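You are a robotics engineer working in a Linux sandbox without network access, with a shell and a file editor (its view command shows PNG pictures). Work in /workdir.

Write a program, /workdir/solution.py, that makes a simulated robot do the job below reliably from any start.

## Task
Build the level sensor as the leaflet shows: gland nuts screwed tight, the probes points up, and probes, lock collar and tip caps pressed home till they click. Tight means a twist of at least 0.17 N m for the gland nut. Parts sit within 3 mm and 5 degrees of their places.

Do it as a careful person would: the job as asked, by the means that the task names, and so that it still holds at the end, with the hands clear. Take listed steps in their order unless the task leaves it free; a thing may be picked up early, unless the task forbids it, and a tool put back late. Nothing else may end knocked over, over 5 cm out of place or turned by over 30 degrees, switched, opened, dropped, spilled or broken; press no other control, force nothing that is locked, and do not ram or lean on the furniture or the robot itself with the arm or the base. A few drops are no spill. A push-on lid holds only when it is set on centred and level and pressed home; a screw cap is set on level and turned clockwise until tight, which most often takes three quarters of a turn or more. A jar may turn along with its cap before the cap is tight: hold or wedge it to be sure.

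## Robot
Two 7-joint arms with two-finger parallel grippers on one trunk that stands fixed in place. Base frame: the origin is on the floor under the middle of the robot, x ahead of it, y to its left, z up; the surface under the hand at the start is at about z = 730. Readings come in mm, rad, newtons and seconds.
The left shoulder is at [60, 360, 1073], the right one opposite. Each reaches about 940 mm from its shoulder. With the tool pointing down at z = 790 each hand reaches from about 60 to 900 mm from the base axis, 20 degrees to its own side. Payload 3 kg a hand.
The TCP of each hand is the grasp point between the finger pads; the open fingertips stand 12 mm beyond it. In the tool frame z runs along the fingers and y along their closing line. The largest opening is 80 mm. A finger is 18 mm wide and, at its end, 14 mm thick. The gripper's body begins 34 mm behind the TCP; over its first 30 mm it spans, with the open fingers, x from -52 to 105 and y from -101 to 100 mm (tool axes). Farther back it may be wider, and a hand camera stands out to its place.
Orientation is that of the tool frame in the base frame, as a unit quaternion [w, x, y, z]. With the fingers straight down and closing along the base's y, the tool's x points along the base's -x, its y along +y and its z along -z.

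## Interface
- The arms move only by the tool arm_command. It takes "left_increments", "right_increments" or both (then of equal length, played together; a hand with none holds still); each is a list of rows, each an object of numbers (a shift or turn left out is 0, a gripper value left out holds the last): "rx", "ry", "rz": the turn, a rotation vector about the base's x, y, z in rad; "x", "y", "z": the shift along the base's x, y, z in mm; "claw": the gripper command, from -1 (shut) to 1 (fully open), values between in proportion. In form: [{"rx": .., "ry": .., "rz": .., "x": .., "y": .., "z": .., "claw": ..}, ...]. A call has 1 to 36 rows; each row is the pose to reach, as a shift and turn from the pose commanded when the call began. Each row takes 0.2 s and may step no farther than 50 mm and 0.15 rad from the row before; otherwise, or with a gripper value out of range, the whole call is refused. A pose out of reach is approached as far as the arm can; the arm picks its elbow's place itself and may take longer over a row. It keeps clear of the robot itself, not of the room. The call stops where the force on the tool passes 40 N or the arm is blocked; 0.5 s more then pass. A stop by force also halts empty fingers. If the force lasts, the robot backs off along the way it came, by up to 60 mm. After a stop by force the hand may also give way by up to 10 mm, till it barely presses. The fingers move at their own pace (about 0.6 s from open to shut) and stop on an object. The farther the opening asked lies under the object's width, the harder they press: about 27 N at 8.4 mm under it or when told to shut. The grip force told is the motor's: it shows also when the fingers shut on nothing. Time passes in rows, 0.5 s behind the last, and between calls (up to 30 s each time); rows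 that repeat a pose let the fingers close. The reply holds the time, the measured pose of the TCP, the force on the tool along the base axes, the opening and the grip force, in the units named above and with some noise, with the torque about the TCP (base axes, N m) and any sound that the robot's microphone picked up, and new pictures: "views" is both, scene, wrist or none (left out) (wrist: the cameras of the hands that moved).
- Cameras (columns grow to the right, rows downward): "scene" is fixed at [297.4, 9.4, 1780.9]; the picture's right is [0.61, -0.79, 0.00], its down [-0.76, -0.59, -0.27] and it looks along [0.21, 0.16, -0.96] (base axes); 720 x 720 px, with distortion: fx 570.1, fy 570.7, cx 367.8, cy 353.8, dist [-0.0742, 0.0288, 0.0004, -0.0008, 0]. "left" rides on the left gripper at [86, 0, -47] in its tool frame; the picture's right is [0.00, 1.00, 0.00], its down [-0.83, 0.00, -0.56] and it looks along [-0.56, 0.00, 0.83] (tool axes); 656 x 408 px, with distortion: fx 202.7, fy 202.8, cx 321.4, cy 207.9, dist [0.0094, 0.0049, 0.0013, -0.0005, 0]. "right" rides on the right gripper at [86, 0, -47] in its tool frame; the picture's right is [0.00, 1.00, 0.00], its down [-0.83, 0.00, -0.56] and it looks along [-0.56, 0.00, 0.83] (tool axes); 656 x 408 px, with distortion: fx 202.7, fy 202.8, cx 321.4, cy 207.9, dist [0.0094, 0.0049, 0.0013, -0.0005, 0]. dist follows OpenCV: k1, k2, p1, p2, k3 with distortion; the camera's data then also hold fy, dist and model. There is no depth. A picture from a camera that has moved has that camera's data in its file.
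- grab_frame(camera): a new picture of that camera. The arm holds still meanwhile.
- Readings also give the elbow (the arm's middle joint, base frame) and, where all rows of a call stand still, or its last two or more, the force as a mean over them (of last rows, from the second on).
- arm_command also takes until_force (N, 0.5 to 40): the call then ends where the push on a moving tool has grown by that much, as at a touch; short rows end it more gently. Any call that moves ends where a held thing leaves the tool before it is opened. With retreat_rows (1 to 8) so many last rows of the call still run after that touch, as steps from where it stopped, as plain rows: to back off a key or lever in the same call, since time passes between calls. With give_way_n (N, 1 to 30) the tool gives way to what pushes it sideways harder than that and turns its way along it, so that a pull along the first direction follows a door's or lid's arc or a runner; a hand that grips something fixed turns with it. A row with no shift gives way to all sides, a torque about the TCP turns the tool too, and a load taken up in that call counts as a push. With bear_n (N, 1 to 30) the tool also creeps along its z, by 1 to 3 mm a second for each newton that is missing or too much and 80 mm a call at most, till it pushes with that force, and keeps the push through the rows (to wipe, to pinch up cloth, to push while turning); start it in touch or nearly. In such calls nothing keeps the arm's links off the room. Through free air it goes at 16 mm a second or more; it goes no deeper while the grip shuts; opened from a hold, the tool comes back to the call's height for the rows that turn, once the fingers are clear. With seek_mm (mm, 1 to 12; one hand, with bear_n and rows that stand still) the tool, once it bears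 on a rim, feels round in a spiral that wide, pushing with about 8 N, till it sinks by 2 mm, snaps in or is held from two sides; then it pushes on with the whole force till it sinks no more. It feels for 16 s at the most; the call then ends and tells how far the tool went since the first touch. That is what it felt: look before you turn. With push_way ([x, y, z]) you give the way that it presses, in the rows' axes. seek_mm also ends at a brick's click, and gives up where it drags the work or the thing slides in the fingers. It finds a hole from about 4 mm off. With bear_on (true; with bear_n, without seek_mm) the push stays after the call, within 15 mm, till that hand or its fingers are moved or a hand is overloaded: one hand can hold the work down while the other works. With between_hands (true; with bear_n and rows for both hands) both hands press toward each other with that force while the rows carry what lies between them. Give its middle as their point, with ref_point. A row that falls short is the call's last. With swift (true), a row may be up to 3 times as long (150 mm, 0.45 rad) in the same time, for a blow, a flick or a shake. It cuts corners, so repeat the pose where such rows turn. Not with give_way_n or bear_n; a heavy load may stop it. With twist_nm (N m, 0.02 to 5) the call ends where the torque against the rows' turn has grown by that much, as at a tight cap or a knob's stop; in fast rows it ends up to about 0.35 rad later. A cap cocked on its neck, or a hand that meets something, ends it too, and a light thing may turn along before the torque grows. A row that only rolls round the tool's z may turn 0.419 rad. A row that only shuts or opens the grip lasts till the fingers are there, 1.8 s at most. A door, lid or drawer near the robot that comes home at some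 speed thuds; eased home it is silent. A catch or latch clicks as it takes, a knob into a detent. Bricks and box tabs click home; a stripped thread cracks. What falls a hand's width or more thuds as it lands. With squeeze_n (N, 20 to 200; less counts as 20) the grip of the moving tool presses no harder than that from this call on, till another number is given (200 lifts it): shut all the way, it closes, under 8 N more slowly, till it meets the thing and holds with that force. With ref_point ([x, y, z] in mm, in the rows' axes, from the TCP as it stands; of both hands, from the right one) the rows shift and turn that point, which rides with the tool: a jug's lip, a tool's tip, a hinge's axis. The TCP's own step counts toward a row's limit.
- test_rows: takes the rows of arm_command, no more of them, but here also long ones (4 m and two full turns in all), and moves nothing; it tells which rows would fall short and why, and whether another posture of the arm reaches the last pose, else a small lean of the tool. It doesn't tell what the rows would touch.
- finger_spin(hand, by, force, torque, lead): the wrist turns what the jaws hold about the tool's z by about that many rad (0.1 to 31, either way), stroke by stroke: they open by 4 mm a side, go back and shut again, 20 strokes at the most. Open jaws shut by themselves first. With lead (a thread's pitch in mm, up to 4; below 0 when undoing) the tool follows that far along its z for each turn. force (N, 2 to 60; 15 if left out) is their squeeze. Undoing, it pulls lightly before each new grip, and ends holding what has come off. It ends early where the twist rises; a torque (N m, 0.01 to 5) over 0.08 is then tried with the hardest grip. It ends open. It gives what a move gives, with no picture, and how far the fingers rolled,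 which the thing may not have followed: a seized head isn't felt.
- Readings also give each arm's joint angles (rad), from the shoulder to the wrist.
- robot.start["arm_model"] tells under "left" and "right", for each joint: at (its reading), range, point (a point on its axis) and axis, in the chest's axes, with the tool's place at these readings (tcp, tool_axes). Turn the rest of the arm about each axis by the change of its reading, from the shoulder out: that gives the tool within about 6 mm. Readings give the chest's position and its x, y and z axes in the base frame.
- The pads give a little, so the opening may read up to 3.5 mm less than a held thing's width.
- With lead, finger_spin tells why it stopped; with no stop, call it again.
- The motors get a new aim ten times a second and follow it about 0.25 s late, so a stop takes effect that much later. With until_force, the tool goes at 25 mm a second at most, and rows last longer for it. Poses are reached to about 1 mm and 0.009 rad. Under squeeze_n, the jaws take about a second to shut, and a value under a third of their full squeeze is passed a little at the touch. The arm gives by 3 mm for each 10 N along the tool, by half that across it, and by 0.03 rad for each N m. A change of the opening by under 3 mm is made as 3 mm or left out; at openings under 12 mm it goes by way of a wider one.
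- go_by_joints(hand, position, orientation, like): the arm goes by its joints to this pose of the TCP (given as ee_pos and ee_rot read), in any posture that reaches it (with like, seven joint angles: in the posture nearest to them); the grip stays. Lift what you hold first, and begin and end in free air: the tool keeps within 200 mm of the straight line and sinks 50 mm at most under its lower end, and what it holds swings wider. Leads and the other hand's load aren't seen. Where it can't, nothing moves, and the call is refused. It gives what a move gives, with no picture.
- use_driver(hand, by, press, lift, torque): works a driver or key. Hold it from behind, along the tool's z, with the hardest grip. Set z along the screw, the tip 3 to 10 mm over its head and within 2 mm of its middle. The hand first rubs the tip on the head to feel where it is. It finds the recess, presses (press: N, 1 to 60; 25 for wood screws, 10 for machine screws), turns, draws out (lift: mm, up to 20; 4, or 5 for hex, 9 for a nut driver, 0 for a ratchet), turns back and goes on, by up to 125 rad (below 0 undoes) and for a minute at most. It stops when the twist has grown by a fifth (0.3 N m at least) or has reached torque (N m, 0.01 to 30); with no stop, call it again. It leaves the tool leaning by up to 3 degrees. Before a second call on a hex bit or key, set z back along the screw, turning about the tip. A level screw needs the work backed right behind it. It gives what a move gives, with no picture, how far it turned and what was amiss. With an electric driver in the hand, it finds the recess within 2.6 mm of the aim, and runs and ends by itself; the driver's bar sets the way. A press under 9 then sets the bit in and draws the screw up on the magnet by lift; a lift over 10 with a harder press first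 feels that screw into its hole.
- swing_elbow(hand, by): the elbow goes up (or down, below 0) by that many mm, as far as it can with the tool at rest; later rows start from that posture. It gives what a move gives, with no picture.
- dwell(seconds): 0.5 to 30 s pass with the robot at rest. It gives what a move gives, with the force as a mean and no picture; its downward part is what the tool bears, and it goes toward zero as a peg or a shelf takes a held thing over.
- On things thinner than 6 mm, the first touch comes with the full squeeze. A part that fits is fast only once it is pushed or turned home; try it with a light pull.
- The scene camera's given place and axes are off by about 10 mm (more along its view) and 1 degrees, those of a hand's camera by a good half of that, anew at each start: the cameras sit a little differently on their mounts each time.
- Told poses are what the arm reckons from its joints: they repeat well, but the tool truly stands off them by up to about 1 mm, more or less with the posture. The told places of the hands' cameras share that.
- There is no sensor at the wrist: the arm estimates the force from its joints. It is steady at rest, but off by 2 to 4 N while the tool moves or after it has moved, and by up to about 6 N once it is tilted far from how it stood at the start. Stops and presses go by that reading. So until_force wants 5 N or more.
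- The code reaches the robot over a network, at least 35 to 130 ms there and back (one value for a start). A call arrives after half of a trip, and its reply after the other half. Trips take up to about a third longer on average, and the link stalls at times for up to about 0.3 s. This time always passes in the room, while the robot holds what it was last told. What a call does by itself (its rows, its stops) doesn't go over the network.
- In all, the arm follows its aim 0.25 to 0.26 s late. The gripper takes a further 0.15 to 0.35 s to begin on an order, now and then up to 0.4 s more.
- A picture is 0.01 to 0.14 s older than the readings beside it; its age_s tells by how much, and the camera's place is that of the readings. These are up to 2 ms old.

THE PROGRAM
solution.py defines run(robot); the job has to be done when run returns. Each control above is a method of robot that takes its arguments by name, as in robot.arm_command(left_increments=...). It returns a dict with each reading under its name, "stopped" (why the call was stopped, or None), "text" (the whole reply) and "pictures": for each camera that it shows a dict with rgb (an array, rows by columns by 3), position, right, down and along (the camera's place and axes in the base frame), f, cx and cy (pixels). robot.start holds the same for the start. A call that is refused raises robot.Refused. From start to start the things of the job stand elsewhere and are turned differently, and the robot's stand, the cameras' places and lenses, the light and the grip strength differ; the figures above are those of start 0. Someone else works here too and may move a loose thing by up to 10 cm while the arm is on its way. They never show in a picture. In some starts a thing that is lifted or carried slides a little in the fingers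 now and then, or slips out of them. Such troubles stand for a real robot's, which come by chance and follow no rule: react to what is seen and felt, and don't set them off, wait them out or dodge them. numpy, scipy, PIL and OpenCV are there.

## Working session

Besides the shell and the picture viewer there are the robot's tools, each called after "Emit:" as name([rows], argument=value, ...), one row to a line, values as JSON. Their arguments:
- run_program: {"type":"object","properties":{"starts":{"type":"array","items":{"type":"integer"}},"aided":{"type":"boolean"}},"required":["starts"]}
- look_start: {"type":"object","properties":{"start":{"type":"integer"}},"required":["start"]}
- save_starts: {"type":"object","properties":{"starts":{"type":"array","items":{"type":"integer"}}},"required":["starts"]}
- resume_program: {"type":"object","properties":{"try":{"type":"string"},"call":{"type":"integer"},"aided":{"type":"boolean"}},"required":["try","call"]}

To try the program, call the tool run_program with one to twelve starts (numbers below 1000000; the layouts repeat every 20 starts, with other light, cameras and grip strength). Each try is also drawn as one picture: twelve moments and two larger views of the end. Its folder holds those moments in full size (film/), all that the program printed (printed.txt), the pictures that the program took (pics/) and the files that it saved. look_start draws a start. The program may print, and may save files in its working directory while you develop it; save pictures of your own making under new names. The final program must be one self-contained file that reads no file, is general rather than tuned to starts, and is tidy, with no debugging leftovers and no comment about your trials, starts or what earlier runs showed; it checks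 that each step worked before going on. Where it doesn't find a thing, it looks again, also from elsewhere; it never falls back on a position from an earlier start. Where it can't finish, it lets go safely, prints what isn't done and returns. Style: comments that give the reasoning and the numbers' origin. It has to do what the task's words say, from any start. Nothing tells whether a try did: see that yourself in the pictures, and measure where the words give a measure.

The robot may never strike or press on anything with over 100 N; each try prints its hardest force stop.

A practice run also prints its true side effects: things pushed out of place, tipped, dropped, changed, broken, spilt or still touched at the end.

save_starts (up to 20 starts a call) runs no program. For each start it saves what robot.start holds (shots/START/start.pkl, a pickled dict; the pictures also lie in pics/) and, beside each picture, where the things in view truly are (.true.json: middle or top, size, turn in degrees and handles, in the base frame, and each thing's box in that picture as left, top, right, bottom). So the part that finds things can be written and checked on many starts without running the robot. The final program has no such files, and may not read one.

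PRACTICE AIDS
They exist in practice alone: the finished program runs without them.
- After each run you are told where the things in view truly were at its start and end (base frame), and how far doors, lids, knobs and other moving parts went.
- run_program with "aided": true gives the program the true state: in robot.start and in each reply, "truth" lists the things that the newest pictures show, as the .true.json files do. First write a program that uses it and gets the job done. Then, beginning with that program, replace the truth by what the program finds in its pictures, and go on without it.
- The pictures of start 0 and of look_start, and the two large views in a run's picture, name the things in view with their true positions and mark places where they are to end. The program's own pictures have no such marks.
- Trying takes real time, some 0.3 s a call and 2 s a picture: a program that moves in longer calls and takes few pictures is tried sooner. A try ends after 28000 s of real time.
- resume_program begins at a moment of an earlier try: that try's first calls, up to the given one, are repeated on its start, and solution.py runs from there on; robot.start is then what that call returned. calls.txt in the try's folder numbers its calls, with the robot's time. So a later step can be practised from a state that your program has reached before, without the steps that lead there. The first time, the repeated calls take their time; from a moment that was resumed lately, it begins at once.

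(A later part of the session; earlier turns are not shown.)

```bash
cd /workdir; wc -l src/*; ls runs tmp
```

```text
    9 src/00_head.py
  115 src/10_geometry.py
  227 src/20_sight.py
  143 src/30_things.py
  216 src/40_scene.py
  252 src/50_hand.py
  115 src/60_survey.py
  541 src/70_job.py
 1618 total
runs:
002_start1
003_start0
004_start0
005_start0
006_start0
007_start0
008_start0
009_start0
010_start0
011_start21
011_start22
011_start24
011_start27
011_start28
011_start29
011_start30
011_start31
011_start32
011_start34
011_start37
011_start38
012_start0
012_start21
012_start28
012_start37
013_start0
013_start21
013_start22
013_start24
013_start27
013_start28
013_start34
013_start37
014_start0
015_start23
015_start25
015_start26
015_start27
016_start23
016_start24
016_start25
016_start29
016_start30
016_start31
016_start32
016_start33
016_start35
016_start36
016_start38
016_start39

tmp:
a.png
b.png
base.py
build.py
cal.pkl
cal.py
calv.py
col.py
crops.py
cstat.py
dev.py
devtail.py
ed.py
exp.py
exphead.py
geo.py
kin.py
leafs.py
lg.sh
meas.py
meas2.py
mon.txt
mont.py
mountL.npy
mountR.npy
pad.py
sheet.py
sheet0.png
sheet12.png
sheet16.png
sheet4.png
sheet8.png
src_v1
t1.py
t10.py
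t11.py
t12.py
t13.py
t14.py
t15.py
t2.py
t3.py
t4.py
t5.py
t6.py
t7.py
t8.py
t9.py
vis.py
```

```bash
cd /workdir; cat src/00_head* src/10_geometry* src/20_sight*
```

```text
"""Builds the level sensor as its leaflet shows.

The hand cameras are calibrated on the two boards, and every part is found by its
colour and measured by fitting its shape to the edges in several pictures. The left
hand stands the head where both arms reach it and brings gasket, plate and probes;
the right hand brings nuts, sleeves, spacer, collar and caps. Each step goes round
the same loop - look, pick, measure in the fingers, feel the way in, fasten - till
pictures, clicks and twist agree that the part is home.
"""
import itertools
import re
from collections import namedtuple
from functools import lru_cache

import cv2
import numpy as np
from scipy.ndimage import map_coordinates
from scipy.spatial.transform import Rotation

# ---------------------------------------------------------------------------
# Geometry. Lengths are in mm and angles in degrees; a pose is a 4 x 4 matrix.
# ---------------------------------------------------------------------------

UP = np.array([0., 0., 1.])
FINGERS_DOWN = np.diag([-1., 1., -1., 1.])


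def pose_of(place, rotation=np.eye(3)):
    pose = np.eye(4)
    pose[:3, :3], pose[:3, 3] = rotation, place
    return pose


def frame(place=(0, 0, 0), yaw=0., tilt=0.):
    """The pose whose z axis leans by `tilt` toward the bearing `yaw`."""
    (cy, ct), (sy, st) = np.cos(np.radians([yaw, tilt])), np.sin(np.radians([yaw, tilt]))
    return pose_of(place, [[cy * ct, -sy, cy * st], [sy * ct, cy, sy * st], [-st, 0, ct]])


def nudge(step):
    """The pose of a shift (mm) and a rotation vector (degrees)."""
    return pose_of(step[:3], cv2.Rodrigues(np.radians(step[3:6]))[0])


def inverse(pose):
    return pose_of(-pose[:3, 3] @ pose[:3, :3], pose[:3, :3].T)


def carry(pose, points):
    return np.asarray(points, float) @ pose[:3, :3].T + pose[:3, 3]


def bearing(vector):
    return np.degrees(np.arctan2(vector[1], vector[0]))


def heading(yaw):
    return frame(yaw=yaw)[:3, 0]


def tilt_of(pose):
    return np.degrees(np.arccos(np.clip(pose[2, 2], -1, 1)))


def wrap(angle, period=360):
    return (angle + period / 2) % period - period / 2


def apart(a, b):
    """The distance of two places as seen from above."""
    return np.hypot(a[0] - b[0], a[1] - b[1])


def spread(low, high, step):
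    return np.linspace(low, high, int(np.ceil(abs(high - low) / step)) + 1)


def block(xs, ys, zs, step=1e9):
    """Points on the edges and faces of a box, at most `step` apart."""
    grid = np.stack(np.meshgrid(*[spread(*ends, step) for ends in (xs, ys, zs)]), -1).reshape(-1, 3)
    return grid[((grid == grid.min(0)) | (grid == grid.max(0))).any(1)]


def slab(length, width, zs, at=(0, 0), step=1e9):
    return block((-length / 2, length / 2), (-width / 2, width / 2), zs, step) + (*at, 0)


def lathe(profile, at=(0, 0), sides=20):
    """Points on a body of revolution with this profile of (radius, height)."""
    angles = np.arange(sides) * 2 * np.pi / sides
    return np.vstack([np.c_[at[0] + r * np.cos(angles), at[1] + r * np.sin(angles), np.full(sides, z)]
                      for r, z in profile])


def rod(radius, zs, at=(0, 0), sides=12):
    return lathe([(radius, z) for z in zs], at, sides)


class Stance(namedtuple('Stance', 'place yaw lean')):
    """A pose of the TCP with a level closing line. The camera looks along
    `yaw`, and a positive `lean` raises it. Unlike a matrix, the yaw keeps
    count of whole turns, as the wrist has to."""

    @property
    def pose(self):
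        return frame(self.place, self.yaw, self.lean) @ FINGERS_DOWN

    def shifted(self, step):
        return self._replace(place=self.place + step)

    def raised(self, by):
        return self.shifted(UP * by)


def path_through(stances, shift, turn):
    """The way through these stances in steps of at most `shift` and `turn`, without its start."""
    path = []
    for a, b in zip(stances, stances[1:]):
        steps = max(np.linalg.norm(b.place - a.place) / shift, np.hypot(b.yaw - a.yaw, b.lean - a.lean) / turn)
        path += [Stance(*[p + (q - p) * share for p, q in zip(a, b)]) for share in spread(0, 1, 1 / max(steps, 1))[1:]]
    return path



# ---------------------------------------------------------------------------
# Seeing. Colours say roughly where a thing is; its outlines say exactly.
# ---------------------------------------------------------------------------

TABLE_RGB = np.array([100., 118., 98.])   # every camera is balanced to show the table so


def ramp(value, none, full):
    return np.clip((value - none) / (full - none), 0, 1)


def hue_near(view, red, blue, red_reach, blue_reach):
    off = np.hypot((view.red - red) / red_reach, (view.blue - blue) / blue_reach)
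    return ramp(off, 1.4, 0.6)


# How much each pixel looks like a material, from 0 to 1. red and blue are
# log(R/G) and log(B/G), which shade hardly changes; light is G over the table's G.
LOOKS = {
    'table': lambda v: hue_near(v, -0.17, -0.18, 0.11, 0.11) * ramp(v.light, 0.35, 0.55),
    'wood': lambda v: hue_near(v, 0.21, -0.43, 0.14, 0.17) * ramp(v.light, 0.5, 0.7),
    'white': lambda v: hue_near(v, 0.02, -0.07, 0.14, 0.15) * ramp(v.light, 0.9, 1.2),
    'steel': lambda v: hue_near(v, 0.02, -0.1, 0.11, 0.17) * ramp(v.light, 0.3, 0.5),
    'blue': lambda v: ramp(v.blue - v.red, 0.15, 0.4),
    'rust': lambda v: hue_near(v, 0.8, -0.37, 0.3, 0.3),
    'brass': lambda v: (np.maximum(ramp(v.blue, -0.5, -0.65), ramp(v.blue, -0.2, -0.3) * ramp(v.light, 1.6, 1.8))
                        * ramp(v.red, -0.28, -0.15) * ramp(v.red + 0.35 * v.blue, 0.22, 0.12)),
    'orange': lambda v: ramp(v.red + 0.35 * v.blue, 0.09, 0.18) * ramp(v.blue, -0.5, -0.62),
    'yellow': lambda v: ramp(v.blue, -0.8, -1.4) * ramp(abs(v.red - 0.25), 0.35, 0.2),
    'red': lambda v: ramp(v.red, 0.6, 1.0) * ramp(v.blue, -0.85, -0.6),
    'green': lambda v: ramp(v.red, -0.25, -0.55) * ramp(v.blue, -0.4, -0.65),
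    'black': lambda v: (ramp(v.light, 0.68, 0.45) * ramp(v.red, 0.55, 0.35) * ramp(v.blue, -0.8, -0.55)
                        * np.maximum(ramp(v.red, -0.12, -0.03), ramp(v.light, 0.3, 0.18))),
}

# The mix of R, G and B that is higher inside an outline than around it. A mix is
# linear, so blur doesn't move the edge. None takes any step in colour.
EDGES = {
    'wood': (1, -1, 0), 'blue': (-1, 0, 1), 'black': (-0.4, -0.4, -0.2), 'white': (0, 0, 1),
    'rust': (1, -1, 0), 'orange': (1, -1, 0), 'red': (1, -1, 0), 'green': (-1, 0.7, -0.3),
    'yellow': (0.4, 0.4, -1), 'stud': (1, 0, -1), 'hole': (-0.4, -0.4, -0.2), 'steel': None, 'brass': None,
}


class Lens:
    """What is learnt about one hand's camera and holds for all its pictures."""

    def __init__(self, picture):
        self.matrix = np.array([[picture['f'], 0, picture['cx']], [0, picture['fy'], picture['cy']], [0, 0, 1.]])
        self.size = picture['rgb'].shape[1::-1]
        self.maps = cv2.initUndistortRectifyMap(self.matrix, np.array(picture['dist'], float), None,
                                                self.matrix, self.size, cv2.CV_32FC1)
        self.gain = np.ones(3)
        self.mount = np.zeros(6)   # from the told place of the camera to the true one


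class View:
    """An undistorted picture, with the pose and the opening of the hand that took it."""

    def __init__(self, picture, lens, tool, gap):
        self.lens, self.tool, self.gap = lens, tool, gap
        self.told = pose_of(picture['position'], np.array([picture[k] for k in ('right', 'down', 'along')]).T)
        self.raw = cv2.remap(picture['rgb'].astype(np.float32), *lens.maps, cv2.INTER_CUBIC,
                             borderMode=cv2.BORDER_REPLICATE).clip(0, 255)
        self.balance()

    def balance(self):
        self.rgb = self.raw * self.lens.gain.astype(np.float32)
        r, g, b = cv2.split(cv2.GaussianBlur(self.rgb, (0, 0), 0.6) + 4)   # the 4 calms the grain in the dark
        self.red, self.blue, self.light = np.log(r / g), np.log(b / g), g / (TABLE_RGB[1] + 4)
        self.looks = {}

    def look(self, material):
        if material not in self.looks:
            self.looks[material] = LOOKS[material](self).astype(np.float32)
        return self.looks[material]

    def colours(self, pixels):
        return np.stack([sample(self.rgb[..., i], pixels) for i in range(3)], -1)

    def camera(self, mount=None):
        return self.told @ nudge(self.lens.mount if mount is None else mount)

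    def project(self, points, mount=None):
        seen = carry(inverse(self.camera(mount)), points)
        seen[..., 2] = np.maximum(seen[..., 2], 5)
        return (seen @ self.lens.matrix.T)[..., :2] / seen[..., 2:]

    def paint(self, mask, points, value, rim=0):
        pixels = np.clip(self.project(points), -4000, 4000)
        hull = cv2.convexHull(np.round(pixels * 8).astype(np.int32))
        cv2.fillConvexPoly(mask, hull, value, cv2.LINE_8, 3)
        if rim:
            cv2.polylines(mask, [hull], True, value, 2 * rim, cv2.LINE_8, 3)

    def clear_of(self, pieces=(), fingers=True):
        """The mask of the pixels that show neither the hand nor these convex pieces."""
        mask = np.zeros(self.rgb.shape[:2], np.uint8)
        mask[5:-26, 7:-7] = 1   # the rims are made up by undistorting; the palm shows in the last rows
        for box in finger_boxes(self.gap) if fingers else ():
            self.paint(mask, carry(self.tool, block(*box)), 0, 3)
        for piece in pieces:
            self.paint(mask, piece, 0, 2)
        return mask


def sample(image, pixels):
    return map_coordinates(image, [pixels[..., 1], pixels[..., 0]], order=1, mode='constant')


Marks = namedtuple('Marks', 'first second share normal edge strong')


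def trace(view, mask, pixels, material, reach):
    """Walk round the convex outline of `pixels` and find the picture's edge
    within `reach` pixels of each step."""
    hull = cv2.convexHull(pixels.astype(np.float32), returnPoints=False)[:, 0]
    after = np.roll(hull, -1)
    sides = pixels[after] - pixels[hull]
    lengths = np.linalg.norm(sides, axis=1) + 1e-9
    ends = np.cumsum(lengths)
    count = int(np.clip(ends[-1] / 2, 12, 300))
    walked = (np.arange(count) + 0.5) * ends[-1] / count
    side = np.searchsorted(ends, walked)
    share = 1 - ((ends[side] - walked) / lengths[side])[:, None]
    spots = pixels[hull[side]] + share * sides[side]
    normals = sides[side][:, ::-1] * (1, -1) / lengths[side][:, None]
    shown = sample(mask, spots) > 0
    side, share, spots, normals = side[shown], share[shown], spots[shown], normals[shown]

    offsets = np.arange(-reach - 1.25, reach + 1.3, 0.5)
    across = spots[:, None] + offsets[:, None] * normals[:, None]
    colours = view.colours(across)
    steps, offsets = colours[:, :-3] - colours[:, 3:], offsets[:-3] + 0.75
    steps = np.linalg.norm(steps, axis=2) if EDGES[material] is None else steps @ EDGES[material]
    likely = steps * np.exp(-0.5 * (offsets / reach) ** 2)
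    if material in LOOKS:   # an edge that has the right colour inside it, and there only, comes first
        inside, outside = (sample(view.look(material), spots[:, None] + (offsets + by)[:, None] * normals[:, None])
                           for by in (-1.5, 2))
        likely *= (0.3 + inside) * (1.2 - outside)
    best = np.argmax(likely[:, 1:-1], axis=1) + 1
    before, peak, behind = (steps[np.arange(len(best)), best + i] for i in (-1, 0, 1))
    between = np.clip(0.5 * (before - behind) / np.minimum(before - 2 * peak + behind, -1e-6), -1, 1)
    edges = spots + (offsets[best] + 0.5 * between)[:, None] * normals
    return Marks(hull[side], after[side], share, normals, edges, peak > 6)   # the grain makes steps of up to 6


def adjust(outlines, doubt, views, masks, reaches=(6, 3, 2, 2)):
    """Find the numbers x for which outlines(x, view), a list of (pixels, material), lie on
    the edges in the views. x is expected within `doubt` of zero. Also returns how
    well the outlines in sight lie on an edge, from 0 to 1."""
    free = np.diag(np.array(doubt, float))[np.nonzero(doubt)]
    scaled = np.zeros(len(free))
    for reach in reaches:
        marks = [[trace(view, mask, pixels, material, reach) for pixels, material in outlines(scaled @ free, view)]
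                 for view, mask in zip(views, masks)]
        strong = np.concatenate([mark.strong for row in marks for mark in row])

        def misses(scaled):
            return np.concatenate([
                ((pixels[m.first] * (1 - m.share) + pixels[m.second] * m.share - m.edge) * m.normal).sum(1)
                for view, row in zip(views, marks) for (pixels, _), m in zip(outlines(scaled @ free, view), row)])

        miss = misses(scaled)
        slopes = np.array([(misses(scaled + probe) - miss) / 0.01 for probe in 0.01 * np.eye(len(free))]).T
        step = np.zeros(len(free))
        for _ in range(6):
            weights = strong / (1 + ((miss + slopes @ step) / (0.25 * reach)) ** 2)   # other things' edges count little
            step = -np.linalg.solve(slopes.T @ (slopes * weights[:, None]) + np.eye(len(free)),
                                    slopes.T @ (weights * miss) + scaled)
        scaled = scaled + step
    on_edge = strong / (1 + misses(scaled) ** 2)
    return scaled @ free, on_edge.sum() / max(len(on_edge), 20)


class Chart:
    """A square grid laid over the table, onto which pictures are thrown."""

    def __init__(self, middle, reach, step):
        self.step = step
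        line = np.arange(-reach, reach + step / 2, step)
        self.xy = np.stack(np.meshgrid(middle[0] + line, middle[1] + line, indexing='ij'), -1)

    def of(self, material, height, views, masks, unseen=0.):
        """How much each cell looks like the material if it lies at this height. Things at
        other heights fall on other cells in each view, and so fade."""
        cells = np.dstack([self.xy, np.broadcast_to(height, self.xy.shape[:2])])
        total = count = 0
        for view, mask in zip(views, masks):
            pixels = view.project(cells).astype(np.float32)
            shown = cv2.remap(mask, pixels, None, cv2.INTER_NEAREST)
            total = total + shown * cv2.remap(view.look(material), pixels, None, cv2.INTER_LINEAR)
            count = count + shown
        return np.where(count, total / np.maximum(count, 1), unseen).astype(np.float32)

    def cover(self, layer, yaw, length, width, ahead=0.):
        """The mean of the layer under a rectangle that is turned by yaw, for each cell."""
        half = int((abs(ahead) + np.hypot(length, width) / 2) / self.step) + 1
        along, across = carry(frame(yaw=-yaw), np.dstack([*np.mgrid[-half:half + 1, -half:half + 1] * self.step,
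                                                          np.zeros((2 * half + 1,) * 2)])).transpose(2, 0, 1)[:2]
        kernel = (ramp(abs(along - ahead) - length / 2, self.step / 2, -self.step / 2)
                  * ramp(abs(across) - width / 2, self.step / 2, -self.step / 2))
        return cv2.filter2D(layer, -1, (kernel / kernel.sum()).astype(np.float32), borderType=cv2.BORDER_CONSTANT)

    def patch(self, layer, yaw, length, width, rim):
        """How much more the layer holds in a rectangle than in a rim round it, up to 1."""
        share = length * width / ((length + 2 * rim) * (width + 2 * rim))
        inner = self.cover(layer, yaw, length, width)
        return inner - (self.cover(layer, yaw, length + 2 * rim, width + 2 * rim) - share * inner) / (1 - share)

    def peaks(self, score, yaws, spacing, count=1):
        """The best (score, place, yaw) of score(yaw), at least `spacing` apart."""
        scores = np.array([score(yaw) for yaw in yaws])
        best, found = scores.max(0), []
        for _ in range(count):
            cell = np.unravel_index(np.argmax(best), best.shape)
            found.append((best[cell], self.xy[cell], yaws[np.argmax(scores[:, cell[0], cell[1]])]))
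            best = np.where(np.linalg.norm(self.xy - self.xy[cell], axis=2) < spacing, -9, best)
        return found


def finger_boxes(gap):
    """Each finger's end, its slant and its root as (xs, ys, zs) in tool axes."""
    steps = [((0, 14.3), (-6, 12)), ((7, 23), (-14, -6)), ((13, 32), (-34, -14))]
    return [((-9.5, 9.5), sorted(side * (gap / 2 + y) for y in ys), zs) for ys, zs in steps for side in (-1, 1)]
```

```bash
cd /workdir; cat src/30_things* src/40_scene*
```

```text
# ---------------------------------------------------------------------------
# The kit. Sizes are measured on the parts. Each shape has its origin in the
# middle of its foot, with x along its length and z up as it is built in.
# ---------------------------------------------------------------------------

TABLE = 730.
PITCH = 46.          # from stud to stud
BOARD_HEIGHT = 9.
SUPPORT_TOP = 21.    # over the table: gasket, plate and spacer wait on two ribs each
LEAFLET_LEAN = 29.


class Shape:
    """Convex solids, each (points, material), of which the first is the body. Solids of no
    material are only obstacles. Holes are rings of points in the top or the foot. `hold`
    is the height at which the middle of the pads takes the thing from above."""

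    def __init__(self, name, solids, holes=(), hold=0., reversible=False):
        self.name, self.solids, self.holes, self.hold, self.reversible = name, solids, holes, hold, reversible
        body, self.material = solids[0]
        self.length, self.width, self.height = np.ptp(body, axis=0)
        self.round = abs(self.length - self.width) < 1
        self.size = max(self.length, self.height)
        self.small = self.size < 30
        self.bulk = [points for points, _ in solids]
        self.outlined = [solid for solid in solids if solid[1]]


def turned(name, material, profile, holes, hold, reversible=False):
    return Shape(name, [(lathe(profile), material)], [lathe([hole]) for hole in holes], hold, reversible)


def bar(name, material, length, width, height, bore, hold):
    return Shape(name, [(slab(length, width, (0, height)), material)],
                 [lathe([(bore, height)], (k * PITCH, 0)) for k in (-1, 0, 1)], hold)


def board(name, fittings):
    return Shape(name, [(slab(260, 250, (0, BOARD_HEIGHT)), 'wood')] + fittings)


def ribs(x, y, length):
    return [(slab(length, 9, (BOARD_HEIGHT, SUPPORT_TOP), (x, y + side * 23)), None) for side in (-1, 1)]


def pins(radius, height, places, material='black'):
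    return [(rod(radius, (BOARD_HEIGHT, BOARD_HEIGHT + height), at), material) for at in places]


HEAD = Shape('sensor head', [(slab(155.5, 75.3, (0.5, 43.5)), 'blue'), (slab(20, 20, (12, 32), (87, 0)), None)]
             + [(rod(6, (44, 63.5), (k * PITCH, 0), 20), 'stud') for k in (-1, 0, 1)], hold=34)
GASKET = bar('gasket', 'rust', 136, 40, 4, bore=6.6, hold=5)
PLATE = bar('mounting plate', 'steel', 184, 50, 5, bore=6.6, hold=5)
PLATE.outlined = [(slab(184, 50, (4.7, 5)), 'steel')]   # its sides mirror what it lies on
SPACER = bar('spacer bar', 'white', 116, 22, 9, bore=2.6, hold=7)
NUT = turned('gland nut', 'brass', [(11.8, 0), (11.8, 14), (10.7, 18)], [(2.9, 18), (6.2, 0)], hold=14)
PROBE = turned('probe', 'steel', [(2, 0), (2, 191.5), (0.45, 199)], [], hold=181)
SLEEVES = {colour: turned(colour + ' sleeve', colour, [(5.8, 0), (5.8, 122)], [(2.5, 122), (2.5, 0)], 114, True)
           for colour in ('yellow', 'red', 'green')}
COLLAR = turned('lock collar', 'orange', [(7.8, 0), (7.8, 10)], [(2.3, 10), (2.3, 0)], 11, True)
CAP = turned('tip cap', 'black', [(5.8, 0), (5.8, 19.5), (3.8, 22)], [], hold=15)

# What the two boards hold in fixed slots, as (shape, x, y, height over the table).
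ROD_SLOTS = [(GASKET, -62, 0, SUPPORT_TOP), (PLATE, 10, 0, SUPPORT_TOP)] + [(PROBE, 85, y, 13) for y in (-15, 35, 85)]
SLEEVE_SLOTS = [(SPACER, 20, 40, SUPPORT_TOP)] + [
    (SLEEVES[colour], 90, y, BOARD_HEIGHT) for colour, y in (('green', 20), ('yellow', -35), ('red', -90))]
ROD_BOARD = board('board of the probes', ribs(-62, 0, 50) + ribs(10, 0, 60)
                  + [(slab(25, 129.3, (BOARD_HEIGHT, 43.2), (85.2, 35)), 'black')])
SLEEVE_BOARD = board('board of the sleeves', ribs(20, 40, 32) + pins(5, 6.5, [(-72, y) for y in (90, 40, -10)])
                     + pins(1.7, 8.5, [(-72, -59), (-72, -99), (-25, -99), (20, -58)], None)
                     + pins(2, 50, [slot[1:3] for slot in SLEEVE_SLOTS[1:]], None))

# An A3 sheet that leans back; as an obstacle it is a flight of steps.
LEAFLET = Shape('leaflet', [(carry(frame(tilt=LEAFLET_LEAN), slab(0.1, 420, (0, 301))), 'white')])
LEAFLET.bulk = [block((z * np.tan(np.radians(LEAFLET_LEAN)) - 3, 200), (-214, 214), (0, z + 4))
                for z in range(0, 263, 4)]


class Seat(namedtuple('Seat', 'shape stud foot mouth fastening')):
    """Where a part goes. The studs count -1, 0, 1 toward the cable gland.
    Over the table, the part's foot first meets the work at `mouth` and ends at `foot`."""

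    def __str__(self):
        which = ('on the outer stud', 'in the middle', 'at the cable gland')[self.stud + 1]
        return f'{self.shape.name} {which}' if self.shape.round else self.shape.name


# The leaflet's steps. The heights add up from the head's top at 44, its studs' at 64
# and the probes' points at 234.5.
STUDS = (1, 0, -1)
SEATS = ([Seat(GASKET, 0, 44, 64, 'lay'), Seat(PLATE, 0, 48, 64, 'lay')]
         + [Seat(NUT, stud, 53, 64, 'screw') for stud in STUDS]
         + [Seat(PROBE, stud, 35.5, 71, 'click') for stud in STUDS]
         + [Seat(SLEEVES[colour], stud, 71, 234.5, 'lay')
            for colour, stud in (('yellow', -1), ('red', 0), ('green', 1))]
         + [Seat(SPACER, 0, 193, 234.5, 'lay'), Seat(COLLAR, 0, 203, 234.5, 'click')]
         + [Seat(CAP, stud, 219.5, 234.5, 'click') for stud in STUDS])


class Part:
    """A thing and where it is believed to be."""

    def __init__(self, shape, pose):
        self.shape, self.pose = shape, pose
        self.tries = 0   # at picking it up

    @property
    def foot(self):
        return self.pose[:3, 3]

    @property
    def axis(self):
        return self.pose[:3, 2]

    @property
    def middle(self):
        return carry(self.pose, (0, 0, self.shape.height / 2))

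    @property
    def stands_tall(self):
        return self.shape.round and not self.shape.small and abs(self.axis[2]) > 0.95

    @property
    def solids(self):
        return [carry(self.pose, points) for points, _ in self.shape.solids]

    def end_for_end(self):
        return Part(self.shape, self.pose @ frame((0, 0, self.shape.height), tilt=180))

    def outlines_from(self, view):
        """The (points, material) that have an outline in this view. A hole seen at a slant has none."""
        eye = carry(inverse(self.pose), view.camera()[:3, 3])
        facing = [hole for hole in self.shape.holes
                  if (eye - hole[0])[2] * np.sign(hole[0, 2] - 1) > 0.4 * np.linalg.norm(eye - hole[0])]
        return self.shape.outlined + [(hole, 'hole') for hole in facing]


def resting(shape, place, ground, yaw, tilt=0.):
    """A part with its middle over `place` and its lowest point on the ground."""
    lift = abs(np.cos(np.radians(tilt))) * shape.height / 2 + np.sin(np.radians(tilt)) * shape.width / 2
    return Part(shape, frame((*place[:2], ground + lift), yaw, tilt) @ frame((0, 0, -shape.height / 2)))


# ---------------------------------------------------------------------------
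# The scene: all that is known to be on the table.
# ---------------------------------------------------------------------------

Fit = namedtuple('Fit', 'part score')

SEEN = 0.4   # fits to the real parts score 0.5 to 0.8, fits to anything else under 0.35


class Scene:
    def __init__(self):
        self.boards, self.parts = [], []
        self.astray = []   # parts that were dropped, or weren't seen where they had been
        self.table = np.array([[-2e3, -2e3], [2e3, 2e3]])   # its near right and far left corner

    def lose(self, part):
        self.parts.remove(part)
        self.astray.append(part)

    def move_board(self, plank, pose):
        """Put a board in another place, along with what stands on it."""
        change = pose @ inverse(plank.pose)
        for part in self.parts + self.astray:
            if (np.abs(carry(inverse(plank.pose), part.middle)[:2]) < (130, 125)).all():
                part.pose = change @ part.pose
        plank.pose = pose

    def within_room(self, points):
        """Walls stand behind and left of the table, and a rack right of its far half."""
        (near, right), far_left = self.table
        return not ((points[:, :2] > far_left - 10).any() or ((points[:, 0] > near + 380) & (points[:, 1] < right)).any())

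    def ground(self, xy):
        """The height of the table or the board at these places."""
        height = np.full(np.shape(xy)[:-1], TABLE)
        for each in self.boards:
            local = np.abs((xy - each.pose[:2, 3]) @ each.pose[:2, :2])
            height = height + BOARD_HEIGHT * (local < (each.shape.length / 2, each.shape.width / 2)).all(-1)
        return height

    def solids(self, without=()):
        """The convex pieces that block the view. The thin pins don't, and parts may stand on them."""
        return ([solid for each in self.boards for solid in each.solids[1:] if np.ptp(solid[:, 0]) > 5]
                + [solid for part in self.parts if part not in without for solid in part.solids])

    def relief(self, margin, without=()):
        unseen = [part for part in self.astray if part.stands_tall]   # they may well be there all the same
        return Relief([carry(thing.pose, points) for thing in self.boards + self.parts + unseen
                       if thing not in without for points in thing.shape.bulk], margin)

    def masks(self, part, views, without=()):
        """For each view, the pixels where nothing is in front of the part."""
        solids, masks = self.solids(without), []
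        for view in views:
            eye = view.camera()[:3, 3]
            masks.append(view.clear_of([solid for solid in solids if hides(solid, part, eye)]))
        return masks

    def fit(self, part, views, doubt, masks=None, pivot=None, reaches=(6, 3, 2, 2)):
        """Move a copy of the part onto its edges in the views. `doubt` is how far it may
        shift along and turn about the axes of `pivot`; those of the base if left out."""
        masks = masks or self.masks(part, views, [part])
        pivot = frame(part.middle) if pivot is None else pivot
        local = inverse(pivot) @ part.pose
        drawn = {view: part.outlines_from(view) for view in views}

        def outlines(x, view):
            pose = pivot @ nudge(x) @ local
            return [(view.project(carry(pose, points)), material) for points, material in drawn[view]]

        x, on_edges = adjust(outlines, doubt, views, masks, reaches)
        moved = Part(part.shape, pivot @ nudge(x) @ local)
        return Fit(moved, on_edges * np.sqrt((streak if part.shape is PROBE else contrast)(moved, views, masks)))

    def spots(self, shape, middle, reach, views, count, without=()):
        """Where the colour of this shape gathers, as lists of the poses that it may have there."""
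        chart = Chart(middle, reach, 2 if shape.width < 30 else 4)
        ground = self.ground(chart.xy)
        masks = [view.clear_of(self.solids(without)) for view in views]

        def search(heights, length, width, yaws):
            layer = np.mean([chart.of(shape.material, ground + z, views, masks) for z in heights], 0)
            return chart.peaks(lambda yaw: chart.patch(layer, yaw, length, width, 3 * chart.step), yaws, 15, count)

        if shape.small:
            found = [(score, place, [(0, 0), (0, 180), *itertools.product(yaw + np.arange(0, 360, 45), (45, 90))])
                     for score, place, yaw in search([shape.width / 2], max(shape.height, shape.width) * 0.9,
                                                     shape.width * 0.9, np.arange(0, 180, 15))]
        elif shape.round:
            standing = search(np.linspace(0.1, 0.9, 5) * shape.height, shape.width, shape.width, [0])
            lying = search([shape.width / 2], shape.height, shape.width, np.arange(0, 180, 2))
            found = ([(score, place, [(0, 0)]) for score, place, _ in standing]
                     + [(score, place, [(yaw, 90), (yaw + 180, 90)]) for score, place, yaw in lying])
        else:
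            flat = search(np.array([0.1, 0.5, 0.9]) * shape.height, shape.length, shape.width, np.arange(0, 180, 5))
            found = [(score, place, [(yaw, 0)]) for score, place, yaw in flat]
        return [[resting(shape, place, self.ground(place), *attitude) for attitude in attitudes]
                for score, place, attitudes in sorted(found, key=lambda spot: -spot[0])[:count] if score > 0.12]

    def best(self, guesses, views, without=()):
        """The best fit that comes of these guesses at one thing."""
        shape = guesses[0].shape
        masks = self.masks(guesses[0], views, without)
        tipping = 20 if shape.small else 3
        doubt = (4, 4, 4, tipping, tipping, 20)
        if shape is PROBE and guesses[0].stands_tall:   # it leans in its holder, and is easily taken for a line near it
            guesses = [Part(shape, guess.pose @ nudge(np.array([0, 0, 0, *lean, 0])))
                       for guess in guesses for lean in itertools.product((0, -1, 1), repeat=2)]
            doubt = (2, 2, 0, 1, 1, 0)
        fits = [self.fit(guess, views, doubt, masks, reaches=(7, 4, 3) if shape.width < 30 else (12, 8, 5, 3))
                for guess in guesses]
        fits = [self.fit(fit.part, views, doubt, masks, reaches=(4, 3, 2, 2))
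                for fit in sorted(fits, key=lambda fit: -fit.score)[:3]]
        best = max(fits, key=lambda fit: fit.score)
        if not shape.round or best.part.stands_tall:
            return best

        # Most things stand or lie level; the pictures have to show it clearly if one doesn't.
        fits = [best, self.fit(best.part.end_for_end(), views, doubt, masks, reaches=(3, 2, 2))]
        ranked = [(fit.score, fit) for fit in fits]
        for part, _ in fits:
            tilt = 90 * round(tilt_of(part.pose) / 90)
            level = resting(shape, part.middle, self.ground(part.middle[:2]), bearing(part.axis), tilt)
            fit = self.fit(level, views, (3, 3, 0.7, 0, 0, 10), masks, reaches=(4, 3, 2, 2))
            if abs(fit.part.middle[2] - level.middle[2]) < 2.5:
                fit.part.pose[2, 3] = level.pose[2, 3]
            ranked.append((fit.score + (0.06, 0.04, 0)[tilt // 90], fit))
        return max(ranked, key=lambda pair: pair[0])[1]


def hides(solid, part, eye):
    """Whether the solid is in front of the part: it is on the eye's side of the plane that parts them best."""
    own = part.solids[0]
    normals = np.array([UP, -UP, *(heading(yaw) for yaw in range(0, 360, 15))])
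    near, far = (solid @ normals.T).min(0), (own @ normals.T).max(0)
    best = np.argmax(near - far)
    if near[best] - far[best] < -2.5:   # one is threaded through the other
        return np.ptp(solid[:, :2], axis=0).max() > np.ptp(own[:, :2], axis=0).max() and part.shape is not PROBE
    return eye @ normals[best] > far[best]


def contrast(part, views, masks):
    """How much more the part's colour shows on its body than just around it, from 0 to 1."""
    inside, around = [], []
    for view, mask in zip(views, masks):
        zones = np.zeros_like(mask)
        view.paint(zones, part.solids[0], 1, rim=3)
        view.paint(zones, part.solids[0], 2)
        inside.append(view.look(part.shape.material)[zones * mask == 2])
        around.append(view.look(part.shape.material)[zones * mask == 1])
    inside, around = np.concatenate(inside), np.concatenate(around)
    return max(inside.mean() - around.mean(), 0) if len(inside) and len(around) else 0


def streak(part, views, masks):
    """A probe mirrors its surroundings and has no colour of its own. This tells how
    much of it differs in the same way from what is on its left and on its right."""
    axis = carry(part.pose, np.outer(spread(0, part.shape.height - 8, 3), UP))
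    differences = []
    for view, mask in zip(views, masks):
        pixels = view.project(axis)
        sight = axis - view.camera()[:3, 3]
        aside = np.cross(sight, part.axis)
        aside = view.project(axis + aside / np.linalg.norm(aside, axis=1)[:, None] * part.shape.width / 2) - pixels
        aside *= 1 + 2 / np.maximum(np.linalg.norm(aside, axis=1), 0.1)[:, None]   # two pixels beyond its edge
        on, left, right = (view.colours(pixels + side * aside) for side in (0, -1, 1))
        differences.append(((on - left) * (on - right)).sum(1)[sample(mask, pixels) > 0])
    differences = np.concatenate(differences)
    return ramp(differences, 20, 150).sum() / max(len(differences), 15)


class Relief:
    """The height of the things over each mm of the table, widened by a margin. A hand that
    is above it can also come and go straight up."""

    CORNER, SIZE = np.array([0, -700]), np.array([1200, 1800])

    def __init__(self, solids, margin):
        self.top = np.full(self.SIZE, TABLE, np.float32)
        for solid in sorted(solids, key=lambda solid: solid[:, 2].max()):
            hull = cv2.convexHull(np.round((solid[:, :2] - self.CORNER)[:, ::-1] * 8).astype(np.int32))
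            cv2.fillConvexPoly(self.top, hull, solid[:, 2].max(), cv2.LINE_8, 3)
            cv2.polylines(self.top, [hull], True, solid[:, 2].max(), round(2 * margin), cv2.LINE_8, 3)

    def at(self, points):
        cells = np.clip(np.round(points[..., :2] - self.CORNER).astype(int), 0, self.SIZE - 1)
        return self.top[cells[..., 0], cells[..., 1]]

    def depth_of(self, points):
        return np.max(self.at(points) - points[:, 2])


# Palm, plug, camera and wrist in tool axes, as points so close that no probe slips between them.
HAND_BOXES = (((-32, 32), (-103, 103), (-160, -34)), ((-53, -25), (-21, 21), (-110, -44)),
              ((25, 106), (-24, 24), (-110, -34)), ((-60, 60), (-60, 60), (-270, -160)))
HAND_BODY, HAND_CORNERS = (np.vstack([block(*box, step) for box in HAND_BOXES]) for step in (6, 300))


@lru_cache(maxsize=None)
def finger_points(gap):
    return np.vstack([block(*box, 3) for box in finger_boxes(gap)])


class Clearance:
    """Tells how far a hand has to be raised to be clear of the scene. Its body,
    which is known less well than the fingers, keeps a wider margin."""

    def __init__(self, scene, margin, without=()):
        self.near, self.wide = (scene.relief(each, without) for each in (margin, margin + min(margin + 1, 6)))

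    def lift(self, stance, gaps, load=()):
        pose = stance.pose
        points = np.vstack([finger_points(round(gap)) for gap in gaps] + [np.reshape(load, (-1, 3))])
        return max(self.near.depth_of(carry(pose, points)) + 0.7, self.wide.depth_of(carry(pose, HAND_BODY)) + 3)
```

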